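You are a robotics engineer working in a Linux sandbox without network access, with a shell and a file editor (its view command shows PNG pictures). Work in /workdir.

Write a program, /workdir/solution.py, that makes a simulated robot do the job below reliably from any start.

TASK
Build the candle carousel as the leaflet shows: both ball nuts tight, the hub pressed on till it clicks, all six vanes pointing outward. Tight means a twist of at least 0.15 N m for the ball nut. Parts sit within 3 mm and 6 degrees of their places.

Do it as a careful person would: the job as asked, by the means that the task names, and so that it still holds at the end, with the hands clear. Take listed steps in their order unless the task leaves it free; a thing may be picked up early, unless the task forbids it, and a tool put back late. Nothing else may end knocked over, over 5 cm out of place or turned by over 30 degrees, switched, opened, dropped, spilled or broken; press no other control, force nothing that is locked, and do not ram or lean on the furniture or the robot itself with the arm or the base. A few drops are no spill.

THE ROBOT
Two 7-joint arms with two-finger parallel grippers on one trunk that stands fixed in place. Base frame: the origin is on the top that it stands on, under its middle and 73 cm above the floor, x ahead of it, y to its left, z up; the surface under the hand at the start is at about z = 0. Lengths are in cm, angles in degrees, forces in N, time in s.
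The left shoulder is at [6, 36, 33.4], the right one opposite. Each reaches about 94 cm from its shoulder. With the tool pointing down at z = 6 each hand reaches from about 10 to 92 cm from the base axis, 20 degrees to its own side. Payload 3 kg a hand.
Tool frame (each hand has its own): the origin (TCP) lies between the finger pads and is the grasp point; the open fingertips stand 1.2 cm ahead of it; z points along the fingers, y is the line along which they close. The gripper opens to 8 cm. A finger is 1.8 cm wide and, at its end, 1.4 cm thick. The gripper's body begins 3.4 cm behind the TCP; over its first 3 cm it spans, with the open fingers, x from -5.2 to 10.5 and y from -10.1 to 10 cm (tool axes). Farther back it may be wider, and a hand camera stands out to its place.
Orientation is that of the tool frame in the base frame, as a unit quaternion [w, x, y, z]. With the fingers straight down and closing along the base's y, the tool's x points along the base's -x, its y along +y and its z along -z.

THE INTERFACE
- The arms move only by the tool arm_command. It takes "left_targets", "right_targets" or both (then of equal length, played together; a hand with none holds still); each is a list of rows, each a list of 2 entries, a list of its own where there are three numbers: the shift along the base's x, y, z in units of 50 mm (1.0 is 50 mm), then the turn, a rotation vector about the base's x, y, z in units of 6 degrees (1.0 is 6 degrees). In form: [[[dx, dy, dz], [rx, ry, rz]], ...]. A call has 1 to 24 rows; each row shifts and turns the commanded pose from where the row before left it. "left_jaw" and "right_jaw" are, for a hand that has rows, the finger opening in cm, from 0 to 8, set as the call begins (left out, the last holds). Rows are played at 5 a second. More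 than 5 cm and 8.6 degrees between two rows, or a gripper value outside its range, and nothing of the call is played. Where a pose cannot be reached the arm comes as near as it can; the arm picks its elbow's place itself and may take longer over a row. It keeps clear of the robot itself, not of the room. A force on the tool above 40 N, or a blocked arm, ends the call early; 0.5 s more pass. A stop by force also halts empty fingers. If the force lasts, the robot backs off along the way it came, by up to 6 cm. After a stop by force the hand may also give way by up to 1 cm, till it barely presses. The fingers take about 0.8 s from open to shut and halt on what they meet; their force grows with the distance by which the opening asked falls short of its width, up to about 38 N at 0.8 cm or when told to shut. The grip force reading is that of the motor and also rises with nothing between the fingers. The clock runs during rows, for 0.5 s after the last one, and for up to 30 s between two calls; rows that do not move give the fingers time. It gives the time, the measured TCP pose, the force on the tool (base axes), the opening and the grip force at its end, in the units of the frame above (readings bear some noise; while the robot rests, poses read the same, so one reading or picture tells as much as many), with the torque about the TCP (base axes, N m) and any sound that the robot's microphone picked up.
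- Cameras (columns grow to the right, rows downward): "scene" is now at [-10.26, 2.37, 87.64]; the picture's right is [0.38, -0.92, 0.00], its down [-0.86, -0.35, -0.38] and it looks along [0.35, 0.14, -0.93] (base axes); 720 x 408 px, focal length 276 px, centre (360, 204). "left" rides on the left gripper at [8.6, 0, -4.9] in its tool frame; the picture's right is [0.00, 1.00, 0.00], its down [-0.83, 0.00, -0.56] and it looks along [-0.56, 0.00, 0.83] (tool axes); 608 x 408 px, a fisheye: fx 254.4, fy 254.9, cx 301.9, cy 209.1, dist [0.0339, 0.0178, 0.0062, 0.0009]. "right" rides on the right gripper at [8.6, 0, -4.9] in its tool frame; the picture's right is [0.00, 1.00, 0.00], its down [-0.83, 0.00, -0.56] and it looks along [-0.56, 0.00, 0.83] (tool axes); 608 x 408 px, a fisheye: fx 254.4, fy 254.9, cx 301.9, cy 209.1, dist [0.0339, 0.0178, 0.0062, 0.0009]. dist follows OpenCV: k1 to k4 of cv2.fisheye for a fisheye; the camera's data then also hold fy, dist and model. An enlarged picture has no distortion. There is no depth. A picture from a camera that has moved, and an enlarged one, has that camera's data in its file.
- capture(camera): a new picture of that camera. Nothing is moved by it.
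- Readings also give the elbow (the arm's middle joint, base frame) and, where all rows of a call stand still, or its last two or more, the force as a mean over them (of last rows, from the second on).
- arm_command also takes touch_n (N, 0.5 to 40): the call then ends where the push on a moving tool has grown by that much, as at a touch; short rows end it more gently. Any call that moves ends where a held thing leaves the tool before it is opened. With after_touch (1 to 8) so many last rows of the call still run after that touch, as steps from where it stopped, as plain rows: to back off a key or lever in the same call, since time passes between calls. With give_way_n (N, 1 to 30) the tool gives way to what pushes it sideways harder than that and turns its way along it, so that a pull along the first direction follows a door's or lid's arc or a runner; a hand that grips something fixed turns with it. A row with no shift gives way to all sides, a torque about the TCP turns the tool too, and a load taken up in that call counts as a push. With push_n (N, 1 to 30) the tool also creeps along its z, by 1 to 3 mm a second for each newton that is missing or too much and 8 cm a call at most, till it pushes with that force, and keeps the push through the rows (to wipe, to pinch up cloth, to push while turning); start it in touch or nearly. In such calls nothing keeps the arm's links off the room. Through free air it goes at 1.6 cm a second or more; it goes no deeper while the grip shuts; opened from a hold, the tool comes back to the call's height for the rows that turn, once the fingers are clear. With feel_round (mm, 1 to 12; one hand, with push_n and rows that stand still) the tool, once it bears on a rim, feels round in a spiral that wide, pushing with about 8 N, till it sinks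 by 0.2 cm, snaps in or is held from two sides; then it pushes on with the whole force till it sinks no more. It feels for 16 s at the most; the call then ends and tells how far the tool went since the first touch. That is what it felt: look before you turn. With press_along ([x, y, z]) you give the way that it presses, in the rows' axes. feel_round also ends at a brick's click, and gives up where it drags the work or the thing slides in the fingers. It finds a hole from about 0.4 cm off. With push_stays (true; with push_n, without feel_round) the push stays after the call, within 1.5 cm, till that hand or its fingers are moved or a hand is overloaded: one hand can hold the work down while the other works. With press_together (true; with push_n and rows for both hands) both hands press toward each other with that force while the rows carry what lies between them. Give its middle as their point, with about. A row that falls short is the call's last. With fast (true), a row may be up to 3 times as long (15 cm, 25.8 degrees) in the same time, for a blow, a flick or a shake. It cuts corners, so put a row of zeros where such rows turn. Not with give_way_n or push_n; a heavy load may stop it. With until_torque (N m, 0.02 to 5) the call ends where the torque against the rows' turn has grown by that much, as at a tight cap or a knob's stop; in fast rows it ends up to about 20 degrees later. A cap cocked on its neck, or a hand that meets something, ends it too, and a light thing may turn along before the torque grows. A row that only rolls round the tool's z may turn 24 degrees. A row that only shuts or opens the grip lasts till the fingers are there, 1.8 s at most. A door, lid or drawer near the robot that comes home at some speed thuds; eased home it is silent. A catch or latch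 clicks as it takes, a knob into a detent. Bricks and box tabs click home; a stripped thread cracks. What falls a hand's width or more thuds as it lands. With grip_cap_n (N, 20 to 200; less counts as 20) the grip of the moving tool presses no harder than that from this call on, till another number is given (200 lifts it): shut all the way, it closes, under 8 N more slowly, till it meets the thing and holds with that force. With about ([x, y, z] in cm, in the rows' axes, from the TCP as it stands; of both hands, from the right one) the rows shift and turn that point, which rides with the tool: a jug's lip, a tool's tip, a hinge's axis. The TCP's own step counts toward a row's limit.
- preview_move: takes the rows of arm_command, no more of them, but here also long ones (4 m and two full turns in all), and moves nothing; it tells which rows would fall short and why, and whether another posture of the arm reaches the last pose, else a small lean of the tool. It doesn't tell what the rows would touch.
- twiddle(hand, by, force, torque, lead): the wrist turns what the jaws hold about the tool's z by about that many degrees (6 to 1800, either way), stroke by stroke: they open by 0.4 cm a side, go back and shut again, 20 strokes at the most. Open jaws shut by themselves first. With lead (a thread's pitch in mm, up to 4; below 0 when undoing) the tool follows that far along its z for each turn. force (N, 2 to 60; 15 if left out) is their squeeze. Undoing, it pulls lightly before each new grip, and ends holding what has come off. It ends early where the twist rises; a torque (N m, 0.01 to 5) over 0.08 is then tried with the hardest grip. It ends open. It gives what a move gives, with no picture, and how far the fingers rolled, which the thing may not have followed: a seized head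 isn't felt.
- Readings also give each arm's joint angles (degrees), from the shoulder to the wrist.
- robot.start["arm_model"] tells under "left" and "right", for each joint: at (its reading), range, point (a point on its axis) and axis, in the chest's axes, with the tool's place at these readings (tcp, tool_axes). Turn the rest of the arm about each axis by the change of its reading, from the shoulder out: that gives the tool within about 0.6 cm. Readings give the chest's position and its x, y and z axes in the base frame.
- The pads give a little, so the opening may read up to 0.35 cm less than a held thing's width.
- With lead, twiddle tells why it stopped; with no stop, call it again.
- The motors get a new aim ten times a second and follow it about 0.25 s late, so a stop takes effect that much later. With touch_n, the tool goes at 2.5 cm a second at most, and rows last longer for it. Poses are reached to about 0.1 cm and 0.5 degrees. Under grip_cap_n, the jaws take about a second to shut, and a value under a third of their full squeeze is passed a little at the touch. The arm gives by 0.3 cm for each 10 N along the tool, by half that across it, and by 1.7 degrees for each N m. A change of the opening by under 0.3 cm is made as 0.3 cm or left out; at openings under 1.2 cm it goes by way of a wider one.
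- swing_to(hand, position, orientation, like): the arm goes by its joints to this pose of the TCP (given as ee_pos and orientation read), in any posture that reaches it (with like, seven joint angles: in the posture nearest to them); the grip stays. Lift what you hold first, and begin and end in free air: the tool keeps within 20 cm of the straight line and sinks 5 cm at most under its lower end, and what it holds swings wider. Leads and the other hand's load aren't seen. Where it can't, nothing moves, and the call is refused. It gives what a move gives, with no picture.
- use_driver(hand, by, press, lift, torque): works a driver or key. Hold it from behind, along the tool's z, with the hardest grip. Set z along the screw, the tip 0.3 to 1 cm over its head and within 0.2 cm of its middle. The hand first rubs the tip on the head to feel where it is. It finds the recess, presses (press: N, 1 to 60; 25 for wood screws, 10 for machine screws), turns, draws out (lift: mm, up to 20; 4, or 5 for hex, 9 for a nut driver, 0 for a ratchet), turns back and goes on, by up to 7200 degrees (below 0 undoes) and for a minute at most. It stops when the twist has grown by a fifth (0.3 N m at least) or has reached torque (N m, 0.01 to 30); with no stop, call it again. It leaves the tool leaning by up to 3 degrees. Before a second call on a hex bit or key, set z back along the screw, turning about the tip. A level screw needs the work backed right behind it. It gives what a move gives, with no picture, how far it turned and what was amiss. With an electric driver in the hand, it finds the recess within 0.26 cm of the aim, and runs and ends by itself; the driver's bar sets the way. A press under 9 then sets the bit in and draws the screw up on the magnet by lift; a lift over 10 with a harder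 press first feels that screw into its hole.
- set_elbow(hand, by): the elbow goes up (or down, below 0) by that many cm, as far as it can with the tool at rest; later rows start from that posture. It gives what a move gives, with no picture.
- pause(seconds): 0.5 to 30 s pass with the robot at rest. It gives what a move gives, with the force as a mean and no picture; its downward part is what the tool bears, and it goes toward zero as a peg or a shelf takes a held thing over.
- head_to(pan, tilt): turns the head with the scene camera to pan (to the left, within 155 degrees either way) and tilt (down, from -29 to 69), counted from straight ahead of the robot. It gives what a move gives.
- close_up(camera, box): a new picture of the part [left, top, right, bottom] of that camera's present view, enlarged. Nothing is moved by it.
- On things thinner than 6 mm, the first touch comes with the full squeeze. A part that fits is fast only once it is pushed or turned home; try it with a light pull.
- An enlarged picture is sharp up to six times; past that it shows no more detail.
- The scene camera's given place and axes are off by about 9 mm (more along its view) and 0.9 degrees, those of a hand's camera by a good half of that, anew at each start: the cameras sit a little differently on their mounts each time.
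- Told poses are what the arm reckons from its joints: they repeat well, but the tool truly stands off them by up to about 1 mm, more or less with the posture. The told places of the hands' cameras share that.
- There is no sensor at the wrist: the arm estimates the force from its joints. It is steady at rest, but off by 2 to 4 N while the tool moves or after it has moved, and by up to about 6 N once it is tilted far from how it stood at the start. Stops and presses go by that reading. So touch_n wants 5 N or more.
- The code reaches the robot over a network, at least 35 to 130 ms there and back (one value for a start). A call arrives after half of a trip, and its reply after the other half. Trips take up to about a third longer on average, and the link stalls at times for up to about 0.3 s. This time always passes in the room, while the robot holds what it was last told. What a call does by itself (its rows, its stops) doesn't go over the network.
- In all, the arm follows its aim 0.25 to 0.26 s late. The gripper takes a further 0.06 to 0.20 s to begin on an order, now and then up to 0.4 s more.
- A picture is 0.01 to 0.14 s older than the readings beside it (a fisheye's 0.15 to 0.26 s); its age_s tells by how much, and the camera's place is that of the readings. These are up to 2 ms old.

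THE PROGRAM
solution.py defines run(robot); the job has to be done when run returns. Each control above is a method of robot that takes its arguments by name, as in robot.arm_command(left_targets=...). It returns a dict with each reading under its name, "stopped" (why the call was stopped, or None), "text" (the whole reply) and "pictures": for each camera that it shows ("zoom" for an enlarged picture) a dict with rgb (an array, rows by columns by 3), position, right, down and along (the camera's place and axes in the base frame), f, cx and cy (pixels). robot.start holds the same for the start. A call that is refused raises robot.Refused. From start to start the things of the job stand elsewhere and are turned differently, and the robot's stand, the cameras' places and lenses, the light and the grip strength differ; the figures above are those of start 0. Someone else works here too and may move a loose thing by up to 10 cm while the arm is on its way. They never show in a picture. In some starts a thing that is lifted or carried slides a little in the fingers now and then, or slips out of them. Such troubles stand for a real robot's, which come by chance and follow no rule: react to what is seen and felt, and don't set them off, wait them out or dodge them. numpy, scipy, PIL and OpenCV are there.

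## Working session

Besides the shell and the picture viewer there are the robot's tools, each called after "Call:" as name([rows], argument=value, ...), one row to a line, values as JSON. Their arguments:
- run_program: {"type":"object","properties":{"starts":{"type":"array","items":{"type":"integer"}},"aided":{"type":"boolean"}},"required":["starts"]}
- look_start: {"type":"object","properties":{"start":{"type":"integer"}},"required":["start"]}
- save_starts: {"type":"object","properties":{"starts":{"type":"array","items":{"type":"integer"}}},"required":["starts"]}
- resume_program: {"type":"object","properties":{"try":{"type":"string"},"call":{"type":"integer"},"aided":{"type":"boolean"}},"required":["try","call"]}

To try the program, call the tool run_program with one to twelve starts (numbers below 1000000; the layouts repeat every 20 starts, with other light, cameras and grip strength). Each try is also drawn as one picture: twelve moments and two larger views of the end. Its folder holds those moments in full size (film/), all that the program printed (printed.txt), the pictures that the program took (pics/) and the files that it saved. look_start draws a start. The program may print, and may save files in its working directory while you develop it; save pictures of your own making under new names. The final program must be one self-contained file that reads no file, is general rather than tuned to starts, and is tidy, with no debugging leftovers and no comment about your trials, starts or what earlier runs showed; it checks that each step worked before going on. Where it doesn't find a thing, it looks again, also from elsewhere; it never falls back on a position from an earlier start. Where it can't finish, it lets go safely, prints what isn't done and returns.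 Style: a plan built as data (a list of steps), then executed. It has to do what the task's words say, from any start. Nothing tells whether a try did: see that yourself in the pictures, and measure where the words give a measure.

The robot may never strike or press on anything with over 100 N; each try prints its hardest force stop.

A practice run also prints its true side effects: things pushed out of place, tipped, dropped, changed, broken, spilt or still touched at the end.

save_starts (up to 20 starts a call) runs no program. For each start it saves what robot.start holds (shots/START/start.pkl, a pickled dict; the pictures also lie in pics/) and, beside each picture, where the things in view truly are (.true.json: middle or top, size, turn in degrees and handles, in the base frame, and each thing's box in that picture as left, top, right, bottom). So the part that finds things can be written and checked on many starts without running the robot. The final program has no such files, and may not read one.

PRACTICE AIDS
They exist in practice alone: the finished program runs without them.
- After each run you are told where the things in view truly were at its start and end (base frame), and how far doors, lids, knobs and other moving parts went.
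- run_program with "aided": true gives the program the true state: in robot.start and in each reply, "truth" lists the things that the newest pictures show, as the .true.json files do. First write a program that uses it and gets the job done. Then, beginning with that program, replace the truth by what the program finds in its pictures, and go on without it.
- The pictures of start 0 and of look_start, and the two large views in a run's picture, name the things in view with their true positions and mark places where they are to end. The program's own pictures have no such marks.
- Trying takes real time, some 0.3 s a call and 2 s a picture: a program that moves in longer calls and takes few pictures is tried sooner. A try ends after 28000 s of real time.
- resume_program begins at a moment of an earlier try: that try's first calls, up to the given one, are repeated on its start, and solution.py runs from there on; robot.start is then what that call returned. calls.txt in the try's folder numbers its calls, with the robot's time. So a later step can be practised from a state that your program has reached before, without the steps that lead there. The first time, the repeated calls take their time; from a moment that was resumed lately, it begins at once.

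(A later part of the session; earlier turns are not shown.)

Call:
run_program(starts=[102,103,106,107,108,109,111,112,113,115,118,101])

```text
start 102: the program ran to its end; ended at 1528 s after 977 calls; force stops 0; side effects: none; picture: runs/052_start102/film.png
truly, at the start (base frame, cm): carousel foot middle [28.0, 7.2, 7.4], turned -88.0 degrees; tall tealight middle [24.2, -9.2, 1.0], turned -64.0 degrees; tall tealight middle [24.5, -16.8, 1.0], turned -68.0 degrees; tall tealight middle [10.7, -18.7, 1.0], turned -78.0 degrees; tall tealight middle [17.7, -22.9, 1.0], turned -121.0 degrees; turntable with spindle middle [42.5, -13.0, 9.3], turned -90.0 degrees; turned tree middle [39.0, -22.7, 3.5], turned -90.0 degrees; turned pillar middle [44.6, -4.8, 5.3], turned -117.0 degrees; turned tree middle [39.0, -28.3, 3.5], turned -90.0 degrees; turned pillar middle [32.2, -12.6, 5.3], turned -125.0 degrees; cross beam middle [46.6, 22.9, 1.3], turned -78.0 degrees; wooden vane middle [24.5, 39.9, 1.9], turned -90.0 degrees; wooden vane middle [29.7, 39.9, 1.9], turned -90.0 degrees; wooden vane middle [34.9, 39.9, 1.9], turned -90.0 degrees; wooden vane middle [24.5, 25.9, 1.9], turned -90.0 degrees; wooden vane middle [29.7, 25.9, 1.9], turned -90.0 degrees
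truly, at the end (base frame, cm): carousel foot middle [30.8, 6.8, 7.4], turned -108.0 degrees; tall tealight middle [38.1, 9.1, 2.2], turned 32.0 degrees; tall tealight middle [35.5, 0.7, 2.2], turned -71.0 degrees; tall tealight middle [26.2, 12.8, 2.2], turned 144.0 degrees; tall tealight middle [23.6, 4.4, 2.2], turned -168.0 degrees; turntable with spindle middle [30.9, 6.8, 9.5], turned 73.0 degrees; turned tree middle [33.6, 5.9, 5.7], turned 13.0 degrees; turned pillar middle [33.2, 14.2, 7.2], turned -107.0 degrees; turned tree middle [28.1, 7.6, 5.7], turned 177.0 degrees; turned pillar middle [28.5, -0.7, 7.2], turned -106.0 degrees; cross beam middle [30.9, 6.8, 13.0], turned -107.0 degrees; wooden vane middle [26.6, 2.7, 19.0], turned -136.0 degrees; wooden vane middle [35.1, 10.8, 19.0], turned 44.0 degrees; wooden vane middle [32.2, 1.0, 19.0], turned -76.0 degrees; wooden vane middle [36.5, 5.1, 19.0], turned -16.0 degrees; wooden vane middle [29.5, 12.5, 19.0], turned 104.0 degrees
the tealight is not where it was; trying again
the carousel is built

start 103: the program ran to its end; ended at 1405 s after 943 calls; force stops 0; side effects: none; picture: runs/052_start103/film.png
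truly, at the start (base frame, cm): carousel foot middle [31.6, 5.5, 7.4], turned -97.0 degrees; tall tealight middle [21.8, -10.1, 1.0], turned -84.0 degrees; tall tealight middle [15.1, -13.7, 1.0], turned -111.0 degrees; tall tealight middle [17.4, -22.4, 1.0], turned -119.0 degrees; tall tealight middle [22.1, -30.4, 1.0], turned -79.0 degrees; turntable with spindle middle [42.5, -13.0, 9.3], turned -90.0 degrees; turned tree middle [39.0, -22.7, 3.5], turned -90.0 degrees; turned pillar middle [33.6, -10.8, 5.3], turned -100.0 degrees; turned tree middle [39.0, -28.3, 3.5], turned -90.0 degrees; turned pillar middle [28.9, -15.9, 5.3], turned -77.0 degrees; cross beam middle [42.0, 30.3, 0.5], turned -82.0 degrees; wooden vane middle [24.5, 39.9, 1.9], turned -90.0 degrees; wooden vane middle [29.7, 39.9, 1.9], turned -90.0 degrees; wooden vane middle [34.9, 39.9, 1.9], turned -90.0 degrees; wooden vane middle [24.5, 25.9, 1.9], turned -90.0 degrees; wooden vane middle [29.7, 25.9, 1.9], turned -90.0 degrees
truly, at the end (base frame, cm): carousel foot middle [31.8, 5.4, 7.4], turned -97.0 degrees; tall tealight middle [25.0, 1.7, 2.2], turned -76.0 degrees; tall tealight middle [38.5, 9.0, 2.2], turned 2.0 degrees; tall tealight middle [37.5, 0.3, 2.2], turned -115.0 degrees; tall tealight middle [26.2, 10.5, 2.2], turned 130.0 degrees; turntable with spindle middle [31.8, 5.4, 9.5], turned -98.0 degrees; turned tree middle [28.9, 5.8, 5.7], turned 127.0 degrees; turned pillar middle [30.8, -2.4, 7.2], turned -82.0 degrees; turned tree middle [34.7, 5.0, 5.7], turned -34.0 degrees; turned pillar middle [32.7, 13.1, 7.2], turned -11.0 degrees; cross beam middle [31.8, 5.4, 13.0], turned 83.0 degrees; wooden vane middle [37.2, 3.2, 19.0], turned -22.0 degrees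; wooden vane middle [36.4, 9.0, 19.0], turned 38.0 degrees; wooden vane middle [32.6, -0.4, 19.0], turned -82.0 degrees; wooden vane middle [27.1, 1.7, 19.0], turned -142.0 degrees; wooden vane middle [30.9, 11.2, 19.0], turned 98.0 degrees
the tealight is not where it was; trying again
the carousel is built

start 106: the program ran to its end; ended at 1412 s after 947 calls; force stops 0; side effects: none; picture: runs/052_start106/film.png
truly, at the start (base frame, cm): carousel foot middle [34.2, 16.8, 7.4], turned -105.0 degrees; tall tealight middle [14.9, 9.8, 1.0], turned -80.0 degrees; tall tealight middle [16.4, -4.7, 1.0], turned -90.0 degrees; tall tealight middle [17.1, -16.3, 1.0], turned -65.0 degrees; tall tealight middle [18.0, -23.2, 1.0], turned -104.0 degrees; turntable with spindle middle [42.5, -3.0, 9.3], turned -90.0 degrees; turned tree middle [39.0, -12.7, 3.5], turned -90.0 degrees; turned pillar middle [30.7, -2.1, 5.3], turned -84.0 degrees; turned tree middle [39.0, -18.3, 3.5], turned -90.0 degrees; turned pillar middle [28.6, -9.5, 5.3], turned -116.0 degrees; cross beam middle [42.1, 41.6, 0.5], turned -88.0 degrees; wooden vane middle [24.5, 49.9, 1.9], turned -90.0 degrees; wooden vane middle [29.7, 49.9, 1.9], turned -90.0 degrees; wooden vane middle [34.9, 49.9, 1.9], turned -90.0 degrees; wooden vane middle [24.5, 35.9, 1.9], turned -90.0 degrees; wooden vane middle [29.7, 35.9, 1.9], turned -90.0 degrees
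truly, at the end (base frame, cm): carousel foot middle [34.4, 16.7, 7.4], turned -105.0 degrees; tall tealight middle [29.6, 22.6, 2.2], turned 10.0 degrees; tall tealight middle [27.2, 14.1, 2.2], turned -119.0 degrees; tall tealight middle [39.3, 10.8, 2.2], turned 11.0 degrees; tall tealight middle [41.5, 19.3, 2.2], turned 1.0 degrees; turntable with spindle middle [34.4, 16.7, 9.5], turned -103.0 degrees; turned tree middle [31.6, 17.3, 5.7], turned 92.0 degrees; turned pillar middle [32.3, 9.2, 7.2], turned -89.0 degrees; turned tree middle [37.2, 16.1, 5.7], turned -73.0 degrees; turned pillar middle [36.4, 24.2, 7.2], turned -43.0 degrees; cross beam middle [34.4, 16.7, 13.0], turned -106.0 degrees; wooden vane middle [36.1, 11.1, 19.0], turned -73.0 degrees; wooden vane middle [40.2, 15.4, 19.0], turned -13.0 degrees; wooden vane middle [30.4, 12.4, 19.0], turned -133.0 degrees; wooden vane middle [28.7, 18.0, 19.0], turned 167.0 degrees; wooden vane middle [38.4, 21.0, 19.0], turned 47.0 degrees
the hub is not where it was; trying again
the carousel is built

start 107: the program ran to its end; ended at 1637 s after 986 calls; force stops 1, the hardest at 40 N; side effects: none; picture: runs/052_start107/film.png
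truly, at the start (base frame, cm): carousel foot middle [29.6, 14.1, 7.4], turned -93.0 degrees; tall tealight middle [10.8, 7.9, 1.0], turned -58.0 degrees; tall tealight middle [20.2, -5.3, 1.0], turned -83.0 degrees; tall tealight middle [13.1, -6.0, 1.0], turned -89.0 degrees; tall tealight middle [15.7, -23.8, 1.0], turned -75.0 degrees; turntable with spindle middle [42.5, -3.0, 9.3], turned -90.0 degrees; turned tree middle [39.0, -12.7, 3.5], turned -90.0 degrees; turned pillar middle [31.5, -0.3, 5.3], turned -80.0 degrees; turned tree middle [39.0, -18.3, 3.5], turned -90.0 degrees; turned pillar middle [28.5, -6.9, 5.3], turned -80.0 degrees; cross beam middle [43.6, 43.9, 0.5], turned -93.0 degrees; wooden vane middle [24.5, 49.9, 1.9], turned -90.0 degrees; wooden vane middle [29.7, 49.9, 1.9], turned -90.0 degrees; wooden vane middle [34.9, 49.9, 1.9], turned -90.0 degrees; wooden vane middle [24.5, 35.9, 1.9], turned -90.0 degrees; wooden vane middle [29.7, 35.9, 1.9], turned -90.0 degrees
truly, at the end (base frame, cm): carousel foot middle [32.1, 13.2, 7.4], turned -113.0 degrees; tall tealight middle [28.1, 19.6, 2.2], turned -171.0 degrees; tall tealight middle [39.6, 14.9, 2.2], turned -91.0 degrees; tall tealight middle [24.7, 11.6, 2.2], turned -97.0 degrees; tall tealight middle [36.2, 6.8, 2.2], turned -143.0 degrees; turntable with spindle middle [32.1, 13.2, 9.5], turned -110.0 degrees; turned tree middle [29.4, 14.2, 5.7], turned -168.0 degrees; turned pillar middle [29.2, 6.0, 7.2], turned -88.0 degrees; turned tree middle [34.8, 12.3, 5.7], turned -50.0 degrees; turned pillar middle [35.1, 20.5, 7.2], turned -127.0 degrees; cross beam middle [32.2, 13.3, 13.0], turned 67.0 degrees; wooden vane middle [33.2, 7.4, 19.0], turned -80.0 degrees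; wooden vane middle [37.7, 11.2, 19.0], turned -20.0 degrees; wooden vane middle [27.6, 9.4, 19.0], turned -140.0 degrees; wooden vane middle [26.6, 15.3, 19.0], turned 160.0 degrees; wooden vane middle [36.6, 17.0, 19.0], turned 40.0 degrees
the hub is not where it was; trying again
the carousel is built

start 108: the program ran to its end; ended at 1420 s after 939 calls; force stops 0; side effects: none; picture: runs/052_start108/film.png
truly, at the start (base frame, cm): carousel foot middle [34.4, 18.0, 7.4], turned -86.0 degrees; tall tealight middle [17.6, 1.7, 1.0], turned -72.0 degrees; tall tealight middle [19.7, -8.6, 1.0], turned -84.0 degrees; tall tealight middle [13.3, -4.6, 1.0], turned -71.0 degrees; tall tealight middle [14.3, -16.1, 1.0], turned -56.0 degrees; turntable with spindle middle [42.5, -3.0, 9.3], turned -90.0 degrees; turned tree middle [39.0, -12.7, 3.5], turned -90.0 degrees; turned pillar middle [29.7, -0.4, 5.3], turned -63.0 degrees; turned tree middle [39.0, -18.3, 3.5], turned -90.0 degrees; turned pillar middle [29.6, -9.1, 5.3], turned -59.0 degrees; cross beam middle [43.0, 40.4, 0.5], turned -96.0 degrees; wooden vane middle [24.5, 49.9, 1.9], turned -90.0 degrees; wooden vane middle [29.7, 49.9, 1.9], turned -90.0 degrees; wooden vane middle [34.9, 49.9, 1.9], turned -90.0 degrees; wooden vane middle [24.5, 35.9, 1.9], turned -90.0 degrees; wooden vane middle [29.7, 35.9, 1.9], turned -90.0 degrees
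truly, at the end (base frame, cm): carousel foot middle [36.9, 17.6, 7.4], turned -109.0 degrees; tall tealight middle [41.4, 11.4, 2.2], turned -46.0 degrees; tall tealight middle [44.2, 19.7, 2.2], turned -88.0 degrees; tall tealight middle [29.6, 15.4, 2.2], turned -91.0 degrees; tall tealight middle [32.4, 23.7, 2.2], turned -76.0 degrees; turntable with spindle middle [36.9, 17.6, 9.5], turned -104.0 degrees; turned tree middle [39.7, 16.9, 5.7], turned -104.0 degrees; turned pillar middle [34.3, 10.1, 7.2], turned -68.0 degrees; turned tree middle [34.1, 18.3, 5.7], turned 45.0 degrees; turned pillar middle [39.4, 24.9, 7.2], turned -124.0 degrees; cross beam middle [36.9, 17.5, 13.0], turned -109.0 degrees; wooden vane middle [38.4, 11.9, 19.0], turned -76.0 degrees; wooden vane middle [42.6, 16.0, 19.0], turned -15.0 degrees; wooden vane middle [32.7, 13.5, 19.0], turned -135.0 degrees; wooden vane middle [31.2, 19.2, 19.0], turned 164.0 degrees; wooden vane middle [41.1, 21.7, 19.0], turned 45.0 degrees
the carousel is built

start 109: the program ran to its end; ended at 1681 s after 1006 calls; force stops 1, the hardest at 40 N; side effects: none; picture: runs/052_start109/film.png
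truly, at the start (base frame, cm): carousel foot middle [33.0, 6.5, 7.4], turned -107.0 degrees; tall tealight middle [15.4, -8.5, 1.0], turned -78.0 degrees; tall tealight middle [25.6, -15.6, 1.0], turned -57.0 degrees; tall tealight middle [13.4, -22.9, 1.0], turned -110.0 degrees; tall tealight middle [26.0, -28.9, 1.0], turned -78.0 degrees; turntable with spindle middle [42.5, -13.0, 9.3], turned -90.0 degrees; turned tree middle [39.0, -22.7, 3.5], turned -90.0 degrees; turned pillar middle [31.6, -12.1, 5.3], turned -118.0 degrees; turned tree middle [39.0, -28.3, 3.5], turned -90.0 degrees; turned pillar middle [31.8, -17.0, 5.3], turned -93.0 degrees; cross beam middle [44.4, 37.1, 1.3], turned -79.0 degrees; wooden vane middle [24.5, 39.9, 1.9], turned -90.0 degrees; wooden vane middle [29.7, 39.9, 1.9], turned -90.0 degrees; wooden vane middle [34.9, 39.9, 1.9], turned -90.0 degrees; wooden vane middle [24.5, 25.9, 1.9], turned -90.0 degrees; wooden vane middle [29.7, 25.9, 1.9], turned -90.0 degrees
truly, at the end (base frame, cm): carousel foot middle [32.9, 6.2, 7.4], turned -109.0 degrees; tall tealight middle [40.3, 8.4, 2.2], turned -52.0 degrees; tall tealight middle [25.6, 4.1, 2.2], turned -61.0 degrees; tall tealight middle [28.4, 12.4, 2.2], turned 67.0 degrees; tall tealight middle [37.4, 0.0, 2.2], turned 8.0 degrees; turntable with spindle middle [32.9, 6.2, 9.5], turned -107.0 degrees; turned tree middle [35.7, 5.4, 5.7], turned -136.0 degrees; turned pillar middle [30.3, -1.2, 7.2], turned -122.0 degrees; turned tree middle [30.1, 7.1, 5.7], turned 74.0 degrees; turned pillar middle [35.5, 13.5, 7.2], turned -112.0 degrees; cross beam middle [32.9, 6.3, 13.0], turned 71.0 degrees; wooden vane middle [38.5, 4.3, 19.0], turned -20.0 degrees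; wooden vane middle [37.4, 10.1, 18.9], turned 40.0 degrees; wooden vane middle [34.0, 0.4, 19.0], turned -80.0 degrees; wooden vane middle [28.4, 2.4, 19.0], turned -140.0 degrees; wooden vane middle [27.4, 8.2, 19.0], turned 160.0 degrees
the turntable has slipped out of the fingers; trying again
the beam sits askew in the fingers; trying again
the vane stopped 0.4 cm short of its seat; trying again
the carousel is built

start 111: the program ran to its end; ended at 595 s after 305 calls; force stops 0; side effects: none; picture: runs/052_start111/film.png
truly, at the start (base frame, cm): carousel foot middle [36.4, 16.1, 7.4], turned -88.0 degrees; tall tealight middle [13.8, 3.7, 1.0], turned -67.0 degrees; tall tealight middle [16.3, -6.8, 1.0], turned -91.0 degrees; tall tealight middle [25.3, -12.6, 1.0], turned -68.0 degrees; tall tealight middle [10.8, -17.2, 1.0], turned -110.0 degrees; turntable with spindle middle [42.5, -3.0, 9.3], turned -90.0 degrees; turned tree middle [39.0, -12.7, 3.5], turned -90.0 degrees; turned pillar middle [21.5, 6.9, 5.3], turned -84.0 degrees; turned tree middle [39.0, -18.3, 3.5], turned -90.0 degrees; turned pillar middle [31.5, -9.7, 5.3], turned -76.0 degrees; cross beam middle [41.8, 48.1, 0.5], turned -76.0 degrees; wooden vane middle [24.5, 49.9, 1.9], turned -90.0 degrees; wooden vane middle [29.7, 49.9, 1.9], turned -90.0 degrees; wooden vane middle [34.9, 49.9, 1.9], turned -90.0 degrees; wooden vane middle [24.5, 35.9, 1.9], turned -90.0 degrees; wooden vane middle [29.7, 35.9, 1.9], turned -90.0 degrees
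truly, at the end (base frame, cm): carousel foot middle [36.4, 16.1, 7.4], turned -88.0 degrees; tall tealight middle [42.5, 20.7, 2.2], turned 69.0 degrees; tall tealight middle [30.0, 20.2, 2.2], turned -119.0 degrees; tall tealight middle [42.9, 11.9, 2.2], turned -52.0 degrees; tall tealight middle [30.4, 11.5, 2.2], turned 162.0 degrees; turntable with spindle middle [36.4, 16.1, 9.5], turned 59.0 degrees; turned tree middle [39.0, -12.7, 3.5], turned -90.0 degrees; turned pillar middle [21.5, 6.9, 5.3], turned -84.0 degrees; turned tree middle [34.0, 17.6, 5.7], turned 164.0 degrees; turned pillar middle [31.5, -9.7, 5.3], turned -76.0 degrees; cross beam middle [41.8, 48.1, 0.5], turned -76.0 degrees; wooden vane middle [24.5, 49.9, 1.9], turned -90.0 degrees; wooden vane middle [29.7, 49.9, 1.9], turned -90.0 degrees; wooden vane middle [34.9, 49.9, 1.9], turned -90.0 degrees; wooden vane middle [24.5, 35.9, 1.9], turned -90.0 degrees; wooden vane middle [29.7, 35.9, 1.9], turned -90.0 degrees
no hand can take a tree to its place; trying again
no hand can take a tree to its place; trying again
no hand can take a tree to its place; trying again
stopped: no hand can take a tree to its place
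not done: stand a tree in the turntable (1 to go)
not done: slide a pillar over a rod (2 to go)
not done: lay the beam over the spindle and the rods (1 to go)
not done: screw a ball nut tight (2 to go)
not done: press the hub on the spindle (1 to go)
not done: plug a vane into the hub (6 to go)

start 112: the program ran to its end; ended at 1644 s after 1065 calls; force stops 0; side effects: none; picture: runs/052_start112/film.png
truly, at the start (base frame, cm): carousel foot middle [33.0, 16.8, 7.4], turned -79.0 degrees; tall tealight middle [14.5, 1.1, 1.0], turned -87.0 degrees; tall tealight middle [12.1, -6.0, 1.0], turned -77.0 degrees; tall tealight middle [20.6, -4.2, 1.0], turned -81.0 degrees; tall tealight middle [11.5, -22.0, 1.0], turned -69.0 degrees; turntable with spindle middle [42.5, -3.0, 9.3], turned -90.0 degrees; turned tree middle [39.0, -12.7, 3.5], turned -90.0 degrees; turned pillar middle [29.1, -1.2, 5.3], turned -77.0 degrees; turned tree middle [39.0, -18.3, 3.5], turned -90.0 degrees; turned pillar middle [34.7, -5.6, 5.3], turned -78.0 degrees; cross beam middle [46.3, 42.2, 1.7], turned -85.0 degrees; wooden vane middle [24.5, 49.9, 1.9], turned -90.0 degrees; wooden vane middle [29.7, 49.9, 1.9], turned -90.0 degrees; wooden vane middle [34.9, 49.9, 1.9], turned -90.0 degrees; wooden vane middle [24.5, 35.9, 1.9], turned -90.0 degrees; wooden vane middle [29.7, 35.9, 1.9], turned -90.0 degrees
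truly, at the end (base frame, cm): carousel foot middle [35.7, 15.9, 7.4], turned -99.0 degrees; tall tealight middle [42.7, 19.2, 2.2], turned -66.0 degrees; tall tealight middle [30.4, 21.3, 2.2], turned -116.0 degrees; tall tealight middle [41.1, 10.5, 2.2], turned -75.0 degrees; tall tealight middle [28.8, 12.7, 2.2], turned -34.0 degrees; turntable with spindle middle [35.8, 15.9, 9.5], turned -94.0 degrees; turned tree middle [32.9, 16.1, 5.7], turned 130.0 degrees; turned pillar middle [34.4, 8.2, 7.2], turned -72.0 degrees; turned tree middle [38.6, 15.7, 5.7], turned 56.0 degrees; turned pillar middle [37.0, 23.6, 7.2], turned -114.0 degrees; cross beam middle [35.7, 15.9, 13.0], turned 80.0 degrees; wooden vane middle [38.4, 10.6, 19.0], turned -63.0 degrees; wooden vane middle [41.6, 15.6, 19.0], turned -3.0 degrees; wooden vane middle [32.6, 10.9, 19.0], turned -123.0 degrees; wooden vane middle [29.9, 16.1, 19.0], turned 177.0 degrees; wooden vane middle [39.0, 20.8, 19.0], turned 57.0 degrees
the left arm strays from its way; trying again
the left hand met something; trying again
the left arm strays from its way; trying again
the left hand met something; trying again
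the left arm strays from its way; trying again
the left hand met something; trying again
the carousel is built

start 113: the program ran to its end; ended at 1470 s after 937 calls; force stops 0; side effects: none; picture: runs/052_start113/film.png
truly, at the start (base frame, cm): carousel foot middle [36.7, 7.6, 7.4], turned -94.0 degrees; tall tealight middle [23.8, -11.5, 1.0], turned -111.0 degrees; tall tealight middle [34.2, -16.7, 1.0], turned -101.0 degrees; tall tealight middle [17.7, -23.9, 1.0], turned -89.0 degrees; tall tealight middle [37.5, -36.4, 1.0], turned -72.0 degrees; turntable with spindle middle [42.5, -13.0, 9.3], turned -90.0 degrees; turned tree middle [39.0, -22.7, 3.5], turned -90.0 degrees; turned pillar middle [18.7, -5.7, 5.3], turned -90.0 degrees; turned tree middle [39.0, -28.3, 3.5], turned -90.0 degrees; turned pillar middle [29.3, -11.1, 5.3], turned -91.0 degrees; cross beam middle [42.4, 39.2, 0.5], turned -98.0 degrees; wooden vane middle [24.5, 39.9, 1.9], turned -90.0 degrees; wooden vane middle [29.7, 39.9, 1.9], turned -90.0 degrees; wooden vane middle [34.9, 39.9, 1.9], turned -90.0 degrees; wooden vane middle [24.5, 25.9, 1.9], turned -90.0 degrees; wooden vane middle [29.7, 25.9, 1.9], turned -90.0 degrees
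truly, at the end (base frame, cm): carousel foot middle [36.9, 7.6, 7.4], turned -94.0 degrees; tall tealight middle [30.9, 12.3, 2.2], turned -84.0 degrees; tall tealight middle [42.8, 2.8, 2.2], turned -84.0 degrees; tall tealight middle [30.4, 3.6, 2.2], turned -17.0 degrees; tall tealight middle [43.4, 11.5, 2.2], turned -15.0 degrees; turntable with spindle middle [36.9, 7.6, 9.5], turned 84.0 degrees; turned tree middle [39.8, 7.2, 5.7], turned -126.0 degrees; turned pillar middle [37.4, 15.3, 7.2], turned -93.0 degrees; turned tree middle [34.1, 7.9, 5.7], turned 54.0 degrees; turned pillar middle [36.4, -0.2, 7.2], turned -80.0 degrees; cross beam middle [36.8, 7.6, 13.0], turned 87.0 degrees; wooden vane middle [42.8, 6.9, 19.0], turned -6.0 degrees; wooden vane middle [39.3, 2.2, 19.0], turned -66.0 degrees; wooden vane middle [40.4, 12.3, 19.0], turned 54.0 degrees; wooden vane middle [33.4, 2.8, 19.0], turned -126.0 degrees; wooden vane middle [34.5, 13.0, 19.0], turned 114.0 degrees
the ball nut is not where it was; trying again
the carousel is built

start 115: the program ran to its end; ended at 1386 s after 917 calls; force stops 0; side effects: none; picture: runs/052_start115/film.png
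truly, at the start (base frame, cm): carousel foot middle [31.1, 5.3, 7.4], turned -102.0 degrees; tall tealight middle [15.2, -9.2, 1.0], turned -82.0 degrees; tall tealight middle [25.7, -18.2, 1.0], turned -97.0 degrees; tall tealight middle [19.0, -24.8, 1.0], turned -64.0 degrees; tall tealight middle [30.9, -36.8, 1.0], turned -122.0 degrees; turntable with spindle middle [42.5, -13.0, 9.3], turned -90.0 degrees; turned tree middle [39.0, -22.7, 3.5], turned -90.0 degrees; turned pillar middle [34.3, -10.9, 5.3], turned -82.0 degrees; turned tree middle [39.0, -28.3, 3.5], turned -90.0 degrees; turned pillar middle [28.5, -11.6, 5.3], turned -85.0 degrees; cross beam middle [43.0, 33.7, 0.5], turned -92.0 degrees; wooden vane middle [24.5, 39.9, 1.9], turned -90.0 degrees; wooden vane middle [29.7, 39.9, 1.9], turned -90.0 degrees; wooden vane middle [34.9, 39.9, 1.9], turned -90.0 degrees; wooden vane middle [24.5, 25.9, 1.9], turned -90.0 degrees; wooden vane middle [29.7, 25.9, 1.9], turned -90.0 degrees
truly, at the end (base frame, cm): carousel foot middle [31.0, 5.4, 7.4], turned -104.0 degrees; tall tealight middle [38.2, 8.1, 2.2], turned 23.0 degrees; tall tealight middle [36.1, -0.5, 2.2], turned -81.0 degrees; tall tealight middle [24.0, 2.6, 2.2], turned -93.0 degrees; tall tealight middle [26.1, 11.2, 2.2], turned 119.0 degrees; turntable with spindle middle [31.1, 5.4, 9.5], turned -96.0 degrees; turned tree middle [33.9, 5.0, 5.7], turned -111.0 degrees; turned pillar middle [29.2, -2.3, 7.2], turned -87.0 degrees; turned tree middle [28.2, 5.7, 5.7], turned 69.0 degrees; turned pillar middle [33.0, 13.0, 7.2], turned -53.0 degrees; cross beam middle [31.1, 5.3, 13.0], turned 76.0 degrees; wooden vane middle [36.9, 4.7, 19.0], turned -7.0 degrees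; wooden vane middle [34.6, 10.1, 19.0], turned 53.0 degrees; wooden vane middle [33.4, -0.1, 19.0], turned -67.0 degrees; wooden vane middle [27.5, 0.6, 19.0], turned -127.0 degrees; wooden vane middle [28.7, 10.8, 19.0], turned 113.0 degrees
the carousel is built

start 118: the program ran to its end; ended at 1535 s after 996 calls; force stops 0; side effects: none; picture: runs/052_start118/film.png
truly, at the start (base frame, cm): carousel foot middle [33.3, 13.9, 7.4], turned -90.0 degrees; tall tealight middle [17.8, 3.2, 1.0], turned -52.0 degrees; tall tealight middle [20.9, -6.1, 1.0], turned -65.0 degrees; tall tealight middle [24.5, -13.8, 1.0], turned -113.0 degrees; tall tealight middle [16.3, -20.8, 1.0], turned -118.0 degrees; turntable with spindle middle [42.5, -3.0, 9.3], turned -90.0 degrees; turned tree middle [39.0, -12.7, 3.5], turned -90.0 degrees; turned pillar middle [30.2, -1.7, 5.3], turned -80.0 degrees; turned tree middle [39.0, -18.3, 3.5], turned -90.0 degrees; turned pillar middle [29.4, -6.2, 5.3], turned -92.0 degrees; cross beam middle [42.4, 44.8, 0.5], turned -75.0 degrees; wooden vane middle [29.7, 49.9, 1.9], turned -90.0 degrees; wooden vane middle [34.9, 49.9, 1.9], turned -90.0 degrees; wooden vane middle [24.5, 35.9, 1.9], turned -90.0 degrees; wooden vane middle [29.7, 35.9, 1.9], turned -90.0 degrees; wooden vane middle [34.9, 35.9, 1.9], turned -90.0 degrees
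truly, at the end (base frame, cm): carousel foot middle [36.1, 13.2, 7.4], turned -113.0 degrees; tall tealight middle [40.2, 6.7, 2.2], turned -30.0 degrees; tall tealight middle [43.6, 14.8, 2.2], turned -89.0 degrees; tall tealight middle [28.7, 11.6, 2.2], turned -120.0 degrees; tall tealight middle [32.1, 19.7, 2.2], turned -21.0 degrees; turntable with spindle middle [36.1, 13.2, 9.5], turned -112.0 degrees; turned tree middle [38.8, 12.1, 5.7], turned -127.0 degrees; turned pillar middle [33.2, 6.0, 7.2], turned -98.0 degrees; turned tree middle [33.4, 14.3, 5.7], turned 54.0 degrees; turned pillar middle [39.1, 20.5, 7.2], turned -53.0 degrees; cross beam middle [36.2, 13.2, 13.0], turned 67.0 degrees; wooden vane middle [31.5, 9.6, 19.0], turned -142.0 degrees; wooden vane middle [36.9, 7.4, 19.0], turned -82.0 degrees; wooden vane middle [30.7, 15.5, 19.0], turned 158.0 degrees; wooden vane middle [35.4, 19.1, 19.0], turned 98.0 degrees; wooden vane middle [41.6, 11.0, 19.0], turned -22.0 degrees
the right arm strays from its way; trying again
the carousel is built

start 101: the program ran to its end; ended at 1503 s after 924 calls; force stops 0; side effects: none; picture: runs/052_start101/film.png
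truly, at the start (base frame, cm): carousel foot middle [33.8, 7.9, 7.4], turned -90.0 degrees; tall tealight middle [23.4, -10.8, 1.0], turned -93.0 degrees; tall tealight middle [32.9, -6.7, 1.0], turned -74.0 degrees; tall tealight middle [12.3, -15.3, 1.0], turned -89.0 degrees; tall tealight middle [22.5, -18.0, 1.0], turned -129.0 degrees; turntable with spindle middle [42.5, -13.0, 9.3], turned -90.0 degrees; turned tree middle [39.0, -22.7, 3.5], turned -90.0 degrees; turned pillar middle [20.3, -4.5, 5.3], turned -81.0 degrees; turned tree middle [39.0, -28.3, 3.5], turned -90.0 degrees; turned pillar middle [32.5, -14.0, 5.3], turned -58.0 degrees; cross beam middle [43.4, 36.3, 1.1], turned -70.0 degrees; wooden vane middle [24.5, 39.9, 1.9], turned -90.0 degrees; wooden vane middle [29.7, 39.9, 1.9], turned -90.0 degrees; wooden vane middle [34.9, 39.9, 1.9], turned -90.0 degrees; wooden vane middle [24.5, 25.9, 1.9], turned -90.0 degrees; wooden vane middle [29.7, 25.9, 1.9], turned -90.0 degrees
truly, at the end (base frame, cm): carousel foot middle [33.8, 8.1, 7.4], turned -92.0 degrees; tall tealight middle [27.4, 3.8, 2.2], turned -64.0 degrees; tall tealight middle [27.7, 12.6, 2.2], turned -16.0 degrees; tall tealight middle [40.2, 12.2, 2.2], turned 44.0 degrees; tall tealight middle [39.9, 3.4, 2.2], turned -102.0 degrees; turntable with spindle middle [33.8, 8.1, 9.5], turned 87.0 degrees; turned tree middle [30.9, 8.3, 5.7], turned 117.0 degrees; turned pillar middle [33.6, 0.2, 7.2], turned -106.0 degrees; turned tree middle [36.7, 7.9, 5.7], turned -94.0 degrees; turned pillar middle [34.1, 15.8, 7.2], turned -75.0 degrees; cross beam middle [33.8, 8.1, 13.0], turned 88.0 degrees; wooden vane middle [39.7, 7.9, 19.0], turned -2.0 degrees; wooden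 vane middle [36.9, 13.1, 19.0], turned 58.0 degrees; wooden vane middle [36.6, 2.9, 19.0], turned -62.0 degrees; wooden vane middle [30.7, 3.1, 19.0], turned -122.0 degrees; wooden vane middle [31.0, 13.3, 19.0], turned 118.0 degrees
the hub is not where it was; trying again
the carousel is built
```

```bash
cd /workdir; grep -n "WAY\|STATE\|SAID\|found" runs/052_start111/log.txt | cut -c1-200 | sed -n '9,60p'
```

```text
23:  found [('tealight', 14.0, 3.6, 0.0, 0, 0), ('tealight', 10.8, -17.4, 0.0, 0, 0), ('tealight', 25.5, -12.6, 0.1, 0, 0), ('tealight', 16.6, -6.9, 0.1, 0, 0)]
24:  found [('ball nut', 34.4, -24.0, 0.0, 0, 0), ('ball nut', 31.2, -14.1, 0.1, 0, 0)]
25:STATE 0 call 42 real 136
26:WAY tealight [13.96  3.65  0.04] left tilt 0 yaws 165 -58 cost 0.73 0.37 0.13 [  52.    8.   19.  166.  -21.    7. -104.] [ 23.  12.  -0. 156.  -0.  12. -35.] cpu 120.04
62:STATE 1 call 74 real 437
63:WAY tealight [ 25.55 -12.63   0.06] left tilt 0 yaws 165 -178 cost 0.85 0.67 0.07 [  68.   25.    0.  132.    0.   23. -127.] [  33.   16.   -0.  148.   -0.   16. -145.] cpu 2.18
100:STATE 2 call 107 real 504
101:WAY tealight [16.57 -6.85  0.09] left tilt -15 yaws -60 -88 cost 1.5 0.04 0.58 [ 70.  20.   5. 138.   4.  37.  12.] [ 61.   2. -28. 167. -30.  22. -25.] cpu 3.02
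139:STATE 3 call 141 real 573
140:WAY tealight [ 10.8  -17.39   0.01] right tilt 0 yaws -90 -178 cost 2.23 1.27 0.06 [  91.   10.  -27.  163. -150.   -9.  -56.] [  63.   26.    0.  130.    0.   25. -119.] cpu 13.0
160:  REFUSED swing_to it found no way there; nothing moved [  52.  -30.   11.  147. -158.  -27.  -29.] [88.4, 10.0, -22.8, 162.2, -154.3, -9.6, -49.5]
163:  REFUSED swing_to it found no way there; nothing moved [  55.  -13.    7.  142. -105.   -9.  -59.] [51.7, -30.4, 11.0, 147.4, -158.3, -26.9, -28.2]
166:  REFUSED swing_to it found no way there; nothing moved [ 59.   5.   4. 136. -53.   9. -89.] [55.1, -12.7, 7.6, 141.6, -105.8, -8.9, -58.3]
192:STATE 4 call 187 real 724
193:WAY turntable [42.52 -2.95  0.35] right tilt 0.0 yaws 75 78 cost 0.08 0.0 0.0 [ 42.   1.  -0. 137.  -0.  42. -33.] [ 60.  18.   0. 114.   0.  48. -18.] cpu 1.34
228:STATE 5 call 217 real 822
229:WAY none 1.68
230:WAY none 1.61
231:WAY none 1.47
232:WAY none 1.35
233:WAY none 1.37
234:WAY tree [ 39.05 -18.16   0.4 ] right tilt -55 yaws -60 168 cost 3.63 0.93 2.28 [  3.  16.   6. 145.  57.  63.  21.] [ 82.  36.  -8. 112. -68.  56. -39.] cpu 18.78
235:WAY none 1.46
236:WAY none 1.37
237:WAY none 1.36
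238:WAY none 1.35
239:WAY none 1.41
240:WAY tree [ 39.05 -18.16   0.4 ] right tilt -55 yaws -60 168 cost 3.66 0.93 2.3 [  3.  16.   6. 145.  57.  63.  21.] [ 82.  36.  -8. 112. -68.  56. -39.] cpu 17.3
241:WAY none 1.48
259:WAY none 1.38
260:WAY none 1.32
261:WAY none 1.31
262:WAY none 1.25
263:WAY none 1.27
264:WAY none 1.42
265:WAY none 1.67
266:WAY none 1.64
267:WAY none 1.56
268:WAY none 1.44
269:WAY none 1.31
270:WAY none 1.43
271:WAY tree [ 39.05 -18.16   0.4 ] right tilt -55 yaws -60 -164 cost 4.22 0.93 2.76 [  3.  16.   6. 145.  57.  63.  21.] [  80.   31.  -11.  122. -101.   38.  -32.] cpu 2.91
290:WAY tree [ 39.05 -18.16   0.4 ] right tilt -55 yaws -60 -166 cost 4.08 0.93 2.63 [  3.  16.   6. 145.  57.  63.  21.] [ 80.  31. -11. 121. -99.  38. -32.] cpu 2.75
291:WAY none 1.61
292:WAY none 1.56
293:WAY none 1.49
294:WAY none 1.39
295:WAY none 1.49
296:WAY tree [ 39.05 -18.16   0.4 ] right tilt -55 yaws -60 -166 cost 4.08 0.93 2.63 [  3.  16.   6. 145.  57.  63.  21.] [ 80.  31. -11. 121. -99.  38. -32.] cpu 2.74
297:WAY tree [ 39.05 -18.16   0.4 ] right tilt -55 yaws -60 164 cost 3.86 0.93 2.53 [  3.  16.   6. 145.  57.  63.  21.] [ 85.  36. -11. 113. -62.  56. -40.] cpu 13.2
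298:WAY none 1.66
299:WAY none 1.25
```

```bash
cd /workdir && grep -n "WAY\|STATE\|SAID\|REFUSED\|near the robot" runs/052_start112/log.txt | cut -c1-215 | awk '/SAID|REFUSED|near the|WAY/' | sed -n '1,70p'; cat dev/dry.py
```

```text
29:WAY tealight [20.6  -4.09  0.08] left tilt 0 yaws -15 11 cost 0.19 0.01 0.06 [ 70.  15.   0. 150.   0.  14.  55.] [ 33.  12.   0. 154.   0.  13.  44.] cpu 1.85
70:WAY tealight [14.56  1.21  0.07] left tilt 0 yaws 150 -169 cost 0.42 0.24 0.07 [  57.   10.   15.  162.  -16.    9. -122.] [  24.    7.   -1.  164.   -1.    9. -145.] cpu 4.13
110:WAY tealight [12.18 -5.94  0.03] left tilt -30 yaws -60 -79 cost 1.92 0.12 0.18 [ 75.  24.   4. 130.   9.  55.  11.] [ 69.   4. -22. 163. -22.  41. -13.] cpu 2.97
150:WAY tealight [ 11.57 -21.93   0.01] left tilt 15 yaws -135 -19 cost 2.82 0.91 0.95 [ 69.  31.  15. 125.  16.  16. -69.] [ 55.  12.  13. 168.  55. -17.  -6.] cpu 1.81
171:  REFUSED swing_to it found no way there; nothing moved [ 55.  12.  13. 168.  55. -17.  -6.] [32.4, -11.2, 41.0, 167.8, 42.4, -1.2, 12.3]
173:SAID the left arm strays from its way; trying again
190:  REFUSED swing_to it found no way there; nothing moved [  46.    0.   30.  164.  125.    0. -128.] [42.7, -16.7, 20.5, 150.4, 63.0, 50.7, -70.1]
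211:WAY turntable [42.52 -2.96  0.25] left tilt 0.0 yaws -90 -79 cost 0.61 0.0 0.49 [ 47.   7.   0. 129.   0.  44. -43.] [ 36. -26.  -0. 167.  -0.  40. -43.] cpu 5.69
248:WAY tree [ 39.05 -18.25   0.32] left tilt -55 yaws -135 26 cost 2.32 0.87 1.19 [ 76.  50.  -6.  85. -44.  80. -42.] [ 13.  22.   2. 137.  34.  72.  16.] cpu 3.53
284:WAY tree [ 39.02 -12.63   0.31] left tilt -55 yaws -60 -153 cost 2.19 0.52 1.28 [ 57.  69.  -1.  45.  -2. 121.  -3.] [121.  13. -56. 164. -79.  46. -13.] cpu 3.81
302:  REFUSED swing_to it found no way there; nothing moved [124.   7. -57. 169. -80.  50.  -9.] [115.3, -17.7, -47.7, 168.4, -78.1, 70.7, -21.0]
304:  REFUSED swing_to it found no way there; nothing moved [124.   7. -57. 169. -80.  50.  -9.] [116.7, -5.2, -49.4, 168.9, -79.2, 60.2, -15.1]
305:  #283 arm_c l 4 {'touch_n': 12} t 440.6 [27.09 16.94 10.62] F [-1.  -4.5 -0.2] g 2.38 in row 2 (left hand): the arm was blocked (arm near the robot's body); t  
306:SAID the left hand met something; trying again
309:  #286 arm_c l 1  t 443.0 [27.05 16.95 10.61] F [-0.9 -4.5 -0.2] g 2.38 in row 1 (left hand): the arm was blocked (arm near the robot's body); t  
310:  #288 arm_c l 6  t 443.8 [27.05 16.96 10.6 ] F [-0.9 -4.5 -0.2] g 2.38 in row 1 (left hand): the arm was blocked (arm near the robot's body); t  
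323:  REFUSED swing_to it found no way there; nothing moved [ 132.    5.  -68.  172. -101.   49.   -6.] [111.9, -24.5, -40.9, 163.9, -81.6, 74.9, -31.6]
324:  REFUSED swing_to it found no way there; nothing moved [122. -10. -54. 168. -91.  62. -19.] [111.9, -24.5, -40.9, 163.9, -81.6, 74.9, -31.6]
326:SAID the left arm strays from its way; trying again
343:  REFUSED swing_to it found no way there; nothing moved [124.   7. -58. 169. -81.  50.  -9.] [115.4, -18.4, -48.0, 168.7, -79.0, 70.8, -21.1]
344:  REFUSED swing_to it found no way there; nothing moved [120.  -6. -53. 169. -80.  61. -15.] [115.4, -18.4, -48.0, 168.7, -79.0, 70.8, -21.1]
346:  REFUSED swing_to it found no way there; nothing moved [124.   7. -58. 169. -81.  50.  -9.] [114.0, -5.6, -47.1, 169.0, -79.2, 59.9, -15.9]
347:  #319 arm_c l 4 {'touch_n': 12} t 500.2 [26.98 16.75 11.37] F [-1.5 -4.4 -0.8] g 2.38 in row 1 (left hand): the arm was blocked (arm near the robot's body); t  
348:SAID the left hand met something; trying again
351:  #322 arm_c l 1  t 502.8 [27.   16.72 11.81] F [-0.7 -4.2  0.4] g 2.38 in row 1 (left hand): the arm was blocked (arm near the robot's body); t  
364:  REFUSED swing_to it found no way there; nothing moved [ 132.    5.  -68.  172. -101.   50.   -6.] [111.5, -24.5, -40.6, 163.8, -81.2, 75.2, -32.1]
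365:  REFUSED swing_to it found no way there; nothing moved [122. -10. -54. 168. -91.  63. -19.] [111.5, -24.5, -40.6, 163.8, -81.2, 75.2, -32.1]
367:SAID the left arm strays from its way; trying again
384:  REFUSED swing_to it found no way there; nothing moved [124.   6. -57. 169. -81.  51.  -9.] [115.2, -18.9, -48.0, 168.9, -79.2, 71.1, -21.3]
385:  REFUSED swing_to it found no way there; nothing moved [120.  -6. -53. 169. -80.  61. -15.] [115.2, -18.9, -48.0, 168.9, -79.2, 71.1, -21.3]
387:  REFUSED swing_to it found no way there; nothing moved [124.   6. -57. 169. -81.  51.  -9.] [113.5, -5.4, -46.4, 169.0, -79.2, 60.0, -15.7]
388:  #354 arm_c l 4 {'touch_n': 12} t 558.2 [27.05 17.21 10.65] F [-0.5 -4.1 -1.1] g 2.38 in row 2 (left hand): the arm was blocked (arm near the robot's body); t  
389:SAID the left hand met something; trying again
392:  #357 arm_c l 1  t 560.6 [27.04 17.2  10.66] F [-0.6 -4.2 -1.1] g 2.38 in row 1 (left hand): the arm was blocked (arm near the robot's body); t  
393:  #359 arm_c l 6  t 561.4 [27.04 17.2  10.66] F [-0.5 -4.1 -1.1] g 2.38 in row 1 (left hand): the arm was blocked (arm near the robot's body); t  
427:WAY pillar [29.07 -1.15 -0.03] left tilt 0 yaws -135 -109 cost 0.99 0.0 0.91 [ 58.   3.   0. 150.   0.  28. -77.] [ 44. -23.  -1. 152.  -0.  51. -66.] cpu 5.11
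465:WAY pillar [34.7  -5.6  -0.06] right tilt 0 yaws 60 41 cost 1.48 0.0 0.9 [ 47.  -0.  -0. 153.  -0.  27. -13.] [ 67.  20.  -0. 100.   0.  59.  26.] cpu 1.08
507:WAY beam [46.39 42.26  0.99] left tilt 0 yaws 95 -79 cost 2.54 1.72 0.03 [-15.  14.   0. 153.   0.  13.  80.] [ 41. -21.  -0. 159.   0.  42. -38.] cpu 2.42
561:WAY ball nut [ 33.53 -13.5   -0.03] right tilt 0.0 yaws 135 146 cost 0.52 0.0 0.01 [ 39.  11.  -0. 162.  -0.   7. -96.] [ 57.   9.   0. 132.   0.  40. -88.] cpu 1.19
679:WAY none 0.33
680:WAY none 0.32
681:WAY ball nut [ 24.18 -10.62  -0.02] left tilt 0.0 yaws -150 -100 cost 1.04 0.0 0.48 [ 69.  24.   0. 136.   0.  20. -81.] [ 21. -22.   1. 167.   1.  35. -79.] cpu 2.02
682:WAY ball nut [ 24.18 -10.62  -0.02] left tilt 0.0 yaws -45 117 cost 1.12 0.0 0.8 [ 69.  24.   0. 136.   0.  20.  24.] [-27. -43.  60. 167.  50.  50. 105.] cpu 1.5
683:WAY ball nut [ 24.18 -10.62  -0.02] left tilt 0.0 yaws -120 49 cost 1.99 0.0 1.68 [ 69.  24.   0. 136.   0.  20. -51.] [-22. -45.  57. 170.  50.  52.  38.] cpu 1.71
684:WAY none 0.31
685:WAY none 0.32
686:WAY none 0.31
706:WAY ball nut [ 24.18 -10.62  -0.02] left tilt 0.0 yaws -150 -99 cost 0.74 0.0 0.58 [ 69.  24.   0. 136.   0.  20. -81.] [ 22. -23.  -0. 167.  -0.  35. -77.] cpu 1.23
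836:WAY hub [ 50.49 -18.03  -0.13] left tilt 0 yaws 129 -172 cost 0.24 0.0 0.0 [  51.   46.   -0.   90.   -0.   44. -180.] [  34.  -23.    0.  161.   -0.   42. -137.] cpu 1.69
878:WAY vane [34.9  53.94  0.47] left tilt 0 yaws -90 -126 cost 0.49 0.26 0.0 [ -31.    4.    1.  167.    1.    9. -121.] [ 39. -26.   0. 160.  -0.  46. -87.] cpu 1.63
918:WAY vane [34.85 39.96  0.47] right tilt 0 yaws -90 115 cost 1.59 0.7 0.0 [  65.   74.   11.   39.  -11.   68. -199.] [ 63.  17.  -0. 110.   0.  53. -53.] cpu 2.4
958:WAY vane [29.63 53.94  0.49] left tilt -15 yaws -90 -5 cost 2.88 1.35 0.06 [-37.   1.  -7. 168. -89.  10. -47.] [ 30. -13.  -1. 146.   7.  61.  21.] cpu 4.73
1004:WAY vane [29.68 39.95  0.47] left tilt 15 yaws -90 55 cost 3.8 1.26 1.35 [ -39.   17.   10.  153. -150.  -21.   32.] [ 30. -26.   5. 160. -18.  47. 103.] cpu 3.42
1023:  REFUSED swing_to it found no way there; nothing moved [ -1.  -9.   4. 153. -80.  20.  62.] [-33.8, 16.4, 3.2, 153.4, -145.2, -21.4, 25.9]
1024:  REFUSED swing_to it found no way there; nothing moved [ -17.    4.    3.  153. -113.   -1.   44.] [-33.8, 16.4, 3.2, 153.4, -145.2, -21.4, 25.9]
1054:WAY vane [24.33 53.93  0.49] left tilt -15 yaws -88 -66 cost 4.12 1.41 1.44 [ 28.  15. -46. 159. 150.  -7. 105.] [ 39. -14.   1. 146.  -7.  61. -23.] cpu 2.91
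1069:  REFUSED swing_to it found no way there; nothing moved [ 17. -20. -34. 160. 138. -27. 107.] [30.0, 15.0, -47.2, 160.0, 148.1, -6.4, 106.0]
1072:  REFUSED swing_to it found no way there; nothing moved [ 24. -19. -22. 155.  90.   5.  64.] [15.4, -19.1, -33.0, 160.1, 139.1, -26.8, 106.7]
1074:  REFUSED swing_to it found no way there; nothing moved [ 24. -19. -22. 155.  90.   5.  64.] [18.5, -18.8, -26.3, 157.4, 114.4, -11.0, 85.9]
1101:WAY none 0.45
1102:WAY vane [24.4  39.94  0.48] left tilt -54 yaws 91 90 cost 3.52 2.52 0.6 [-43.   6.   3. 169.  48.  57.   5.] [-65.  16.  35. 156.  47.  53.  17.] cpu 1.45
1137:WAY vane [34.88 40.02  0.5 ] left tilt 15 yaws -90 176 cost 3.42 1.19 1.21 [ -46.   -0.   43.  169.   52.   19. -143.] [  34.  -23.   -1.  155.    8.   62. -155.] cpu 2.07
1182:SAID the carousel is built
exec(open('/workdir/dev/off.py').read())
def setarm(c,a,j):
    T=a.chain.forward(j)[0][0]; x,y,z,w=Rotation.from_matrix(T[:3,:3]).as_quat()
    c.reading.update({a.side+'_ee_pos':T[:3,3].tolist(),a.side+'_orientation':[w,x,y,z],a.side+'_joint angles':list(j)})
def parked(a):
    T=pose(a.chain.shoulder*(X+Y)+(33,3*a.outward,54),tool_axes(0)); j=a.postures(T[None])[1]; return j[abs(j[:,4]).argmin()]
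def dry(c,steps,verbose=True):
    p=Planner(c); out=[]
    for step in steps:
        t=time.process_time(); p.shunned=[]
        w=p.choose(step)
        if not w and step.kind is VANE:
            w=p.choose(SHUNT_VANE)
            if w:
                out.append('[shunt%d %s %.1f]'%(w.grasp.tilt,w.carrier.position[:2].round(),w.cost)); setarm(c,w.arm,w.put.joints); w.thing.frame=w.carrier.frame; c.things.remove(w.carrier); w=p.choose(step)
        if step.kind is NUT and (not w or w.put.cost>step.bearable):
            ft,seat=p.free_seats(step)[0]; f=ft.frame; ax=pose(place(f,-seat[:3,3])); o=[]; T=lambda a: ax@upright((0,0,0),a)@inverse(ax)@f
            for a in (0,-7,-14,-21,7,14,21):
                c.relocate(ft,T(a)); w=p.choose(step)
                if w: o.append((round(w.cost+bool(a)*(.2+abs(a)/200+2*c.is_crowded(ft)),1),a))
            out.append('[swivel %s]'%sorted(o)[:3]); c.relocate(ft,f)
            if o:
                a_,g_,s_=p.handhold(c.all(BEAM)[0],SET_BEAM.grasps,min(o)[1]); out.append('by %s %s %d %.1f'%(a_.side,g_.point,g_.tilt,s_.cost))
                c.relocate(ft,T(min(o)[1])); w=p.choose(step)
        if (not w or w.put.cost>step.bearable) and step.kind is TREE:
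            tt=c.all(TURNTABLE)[0]; f=tt.frame; o=[]
            for a in range(-150,181,30):
                c.relocate(tt,f@upright((0,0,0),a)); w=p.choose(step)
                if w: o.append((round(w.cost,1),a))
            out.append('[spin %s]'%sorted(o)[:2])
            c.relocate(tt,f); a_,g_,s_=p.handhold(tt,[SPINDLE_GRASP],min(o)[1]); out.append('by %s %.1f'%(a_.side,s_.cost))
            if o: c.relocate(tt,f@upright((0,0,0),min(o)[1])); w=p.choose(step)
        if not w: out.append('FAIL '+step.kind.name); continue
        if step.put_back: c.things.append(Thing(step.put_back.carrier,w.thing.frame))
        o=c.other(w.arm); setarm(c,o,parked(o)); setarm(c,w.arm,w.put.joints)
        b=''
        if step.braces:
            setarm(c,w.arm,w.arm.chain.solve(w.put.tool[None],w.put.joints)[0][0])
            try:
                g,s=p.brace(step,w); b='/%s%d:%.1f'%('b' if g.width>1 else 'rod',g.tilt,s.cost)
                o.route(c.space(o),o.joints,s.joints,g.opening,[])
            except Failed: b+='/NOBRACE'
            setarm(c,w.arm,w.put.joints)
        car=w.carrier; w.thing.frame=car.frame@w.seat; w.thing.carrier=car; w.thing.seat=w.seat
        out.append('%s:%s%d%s/%.1f%s%s'%(step.kind.name[:3],w.arm.side[0],w.grasp.tilt,'R' if w.grasp.yaws==(180,) and step.kind is VANE else '',w.cost,b,'(%ds)'%(time.process_time()-t) if time.process_time()-t>6 else ''))
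    return ' '.join(out).replace('np.float64','')

def prebuild(c,steps):
    p=Planner(c)
    for step in steps:
        car,seat=p.free_seats(step)[0]; t=c.loose(step.kind)[0]; t.frame=car.frame@seat; t.carrier=car; t.seat=seat
```

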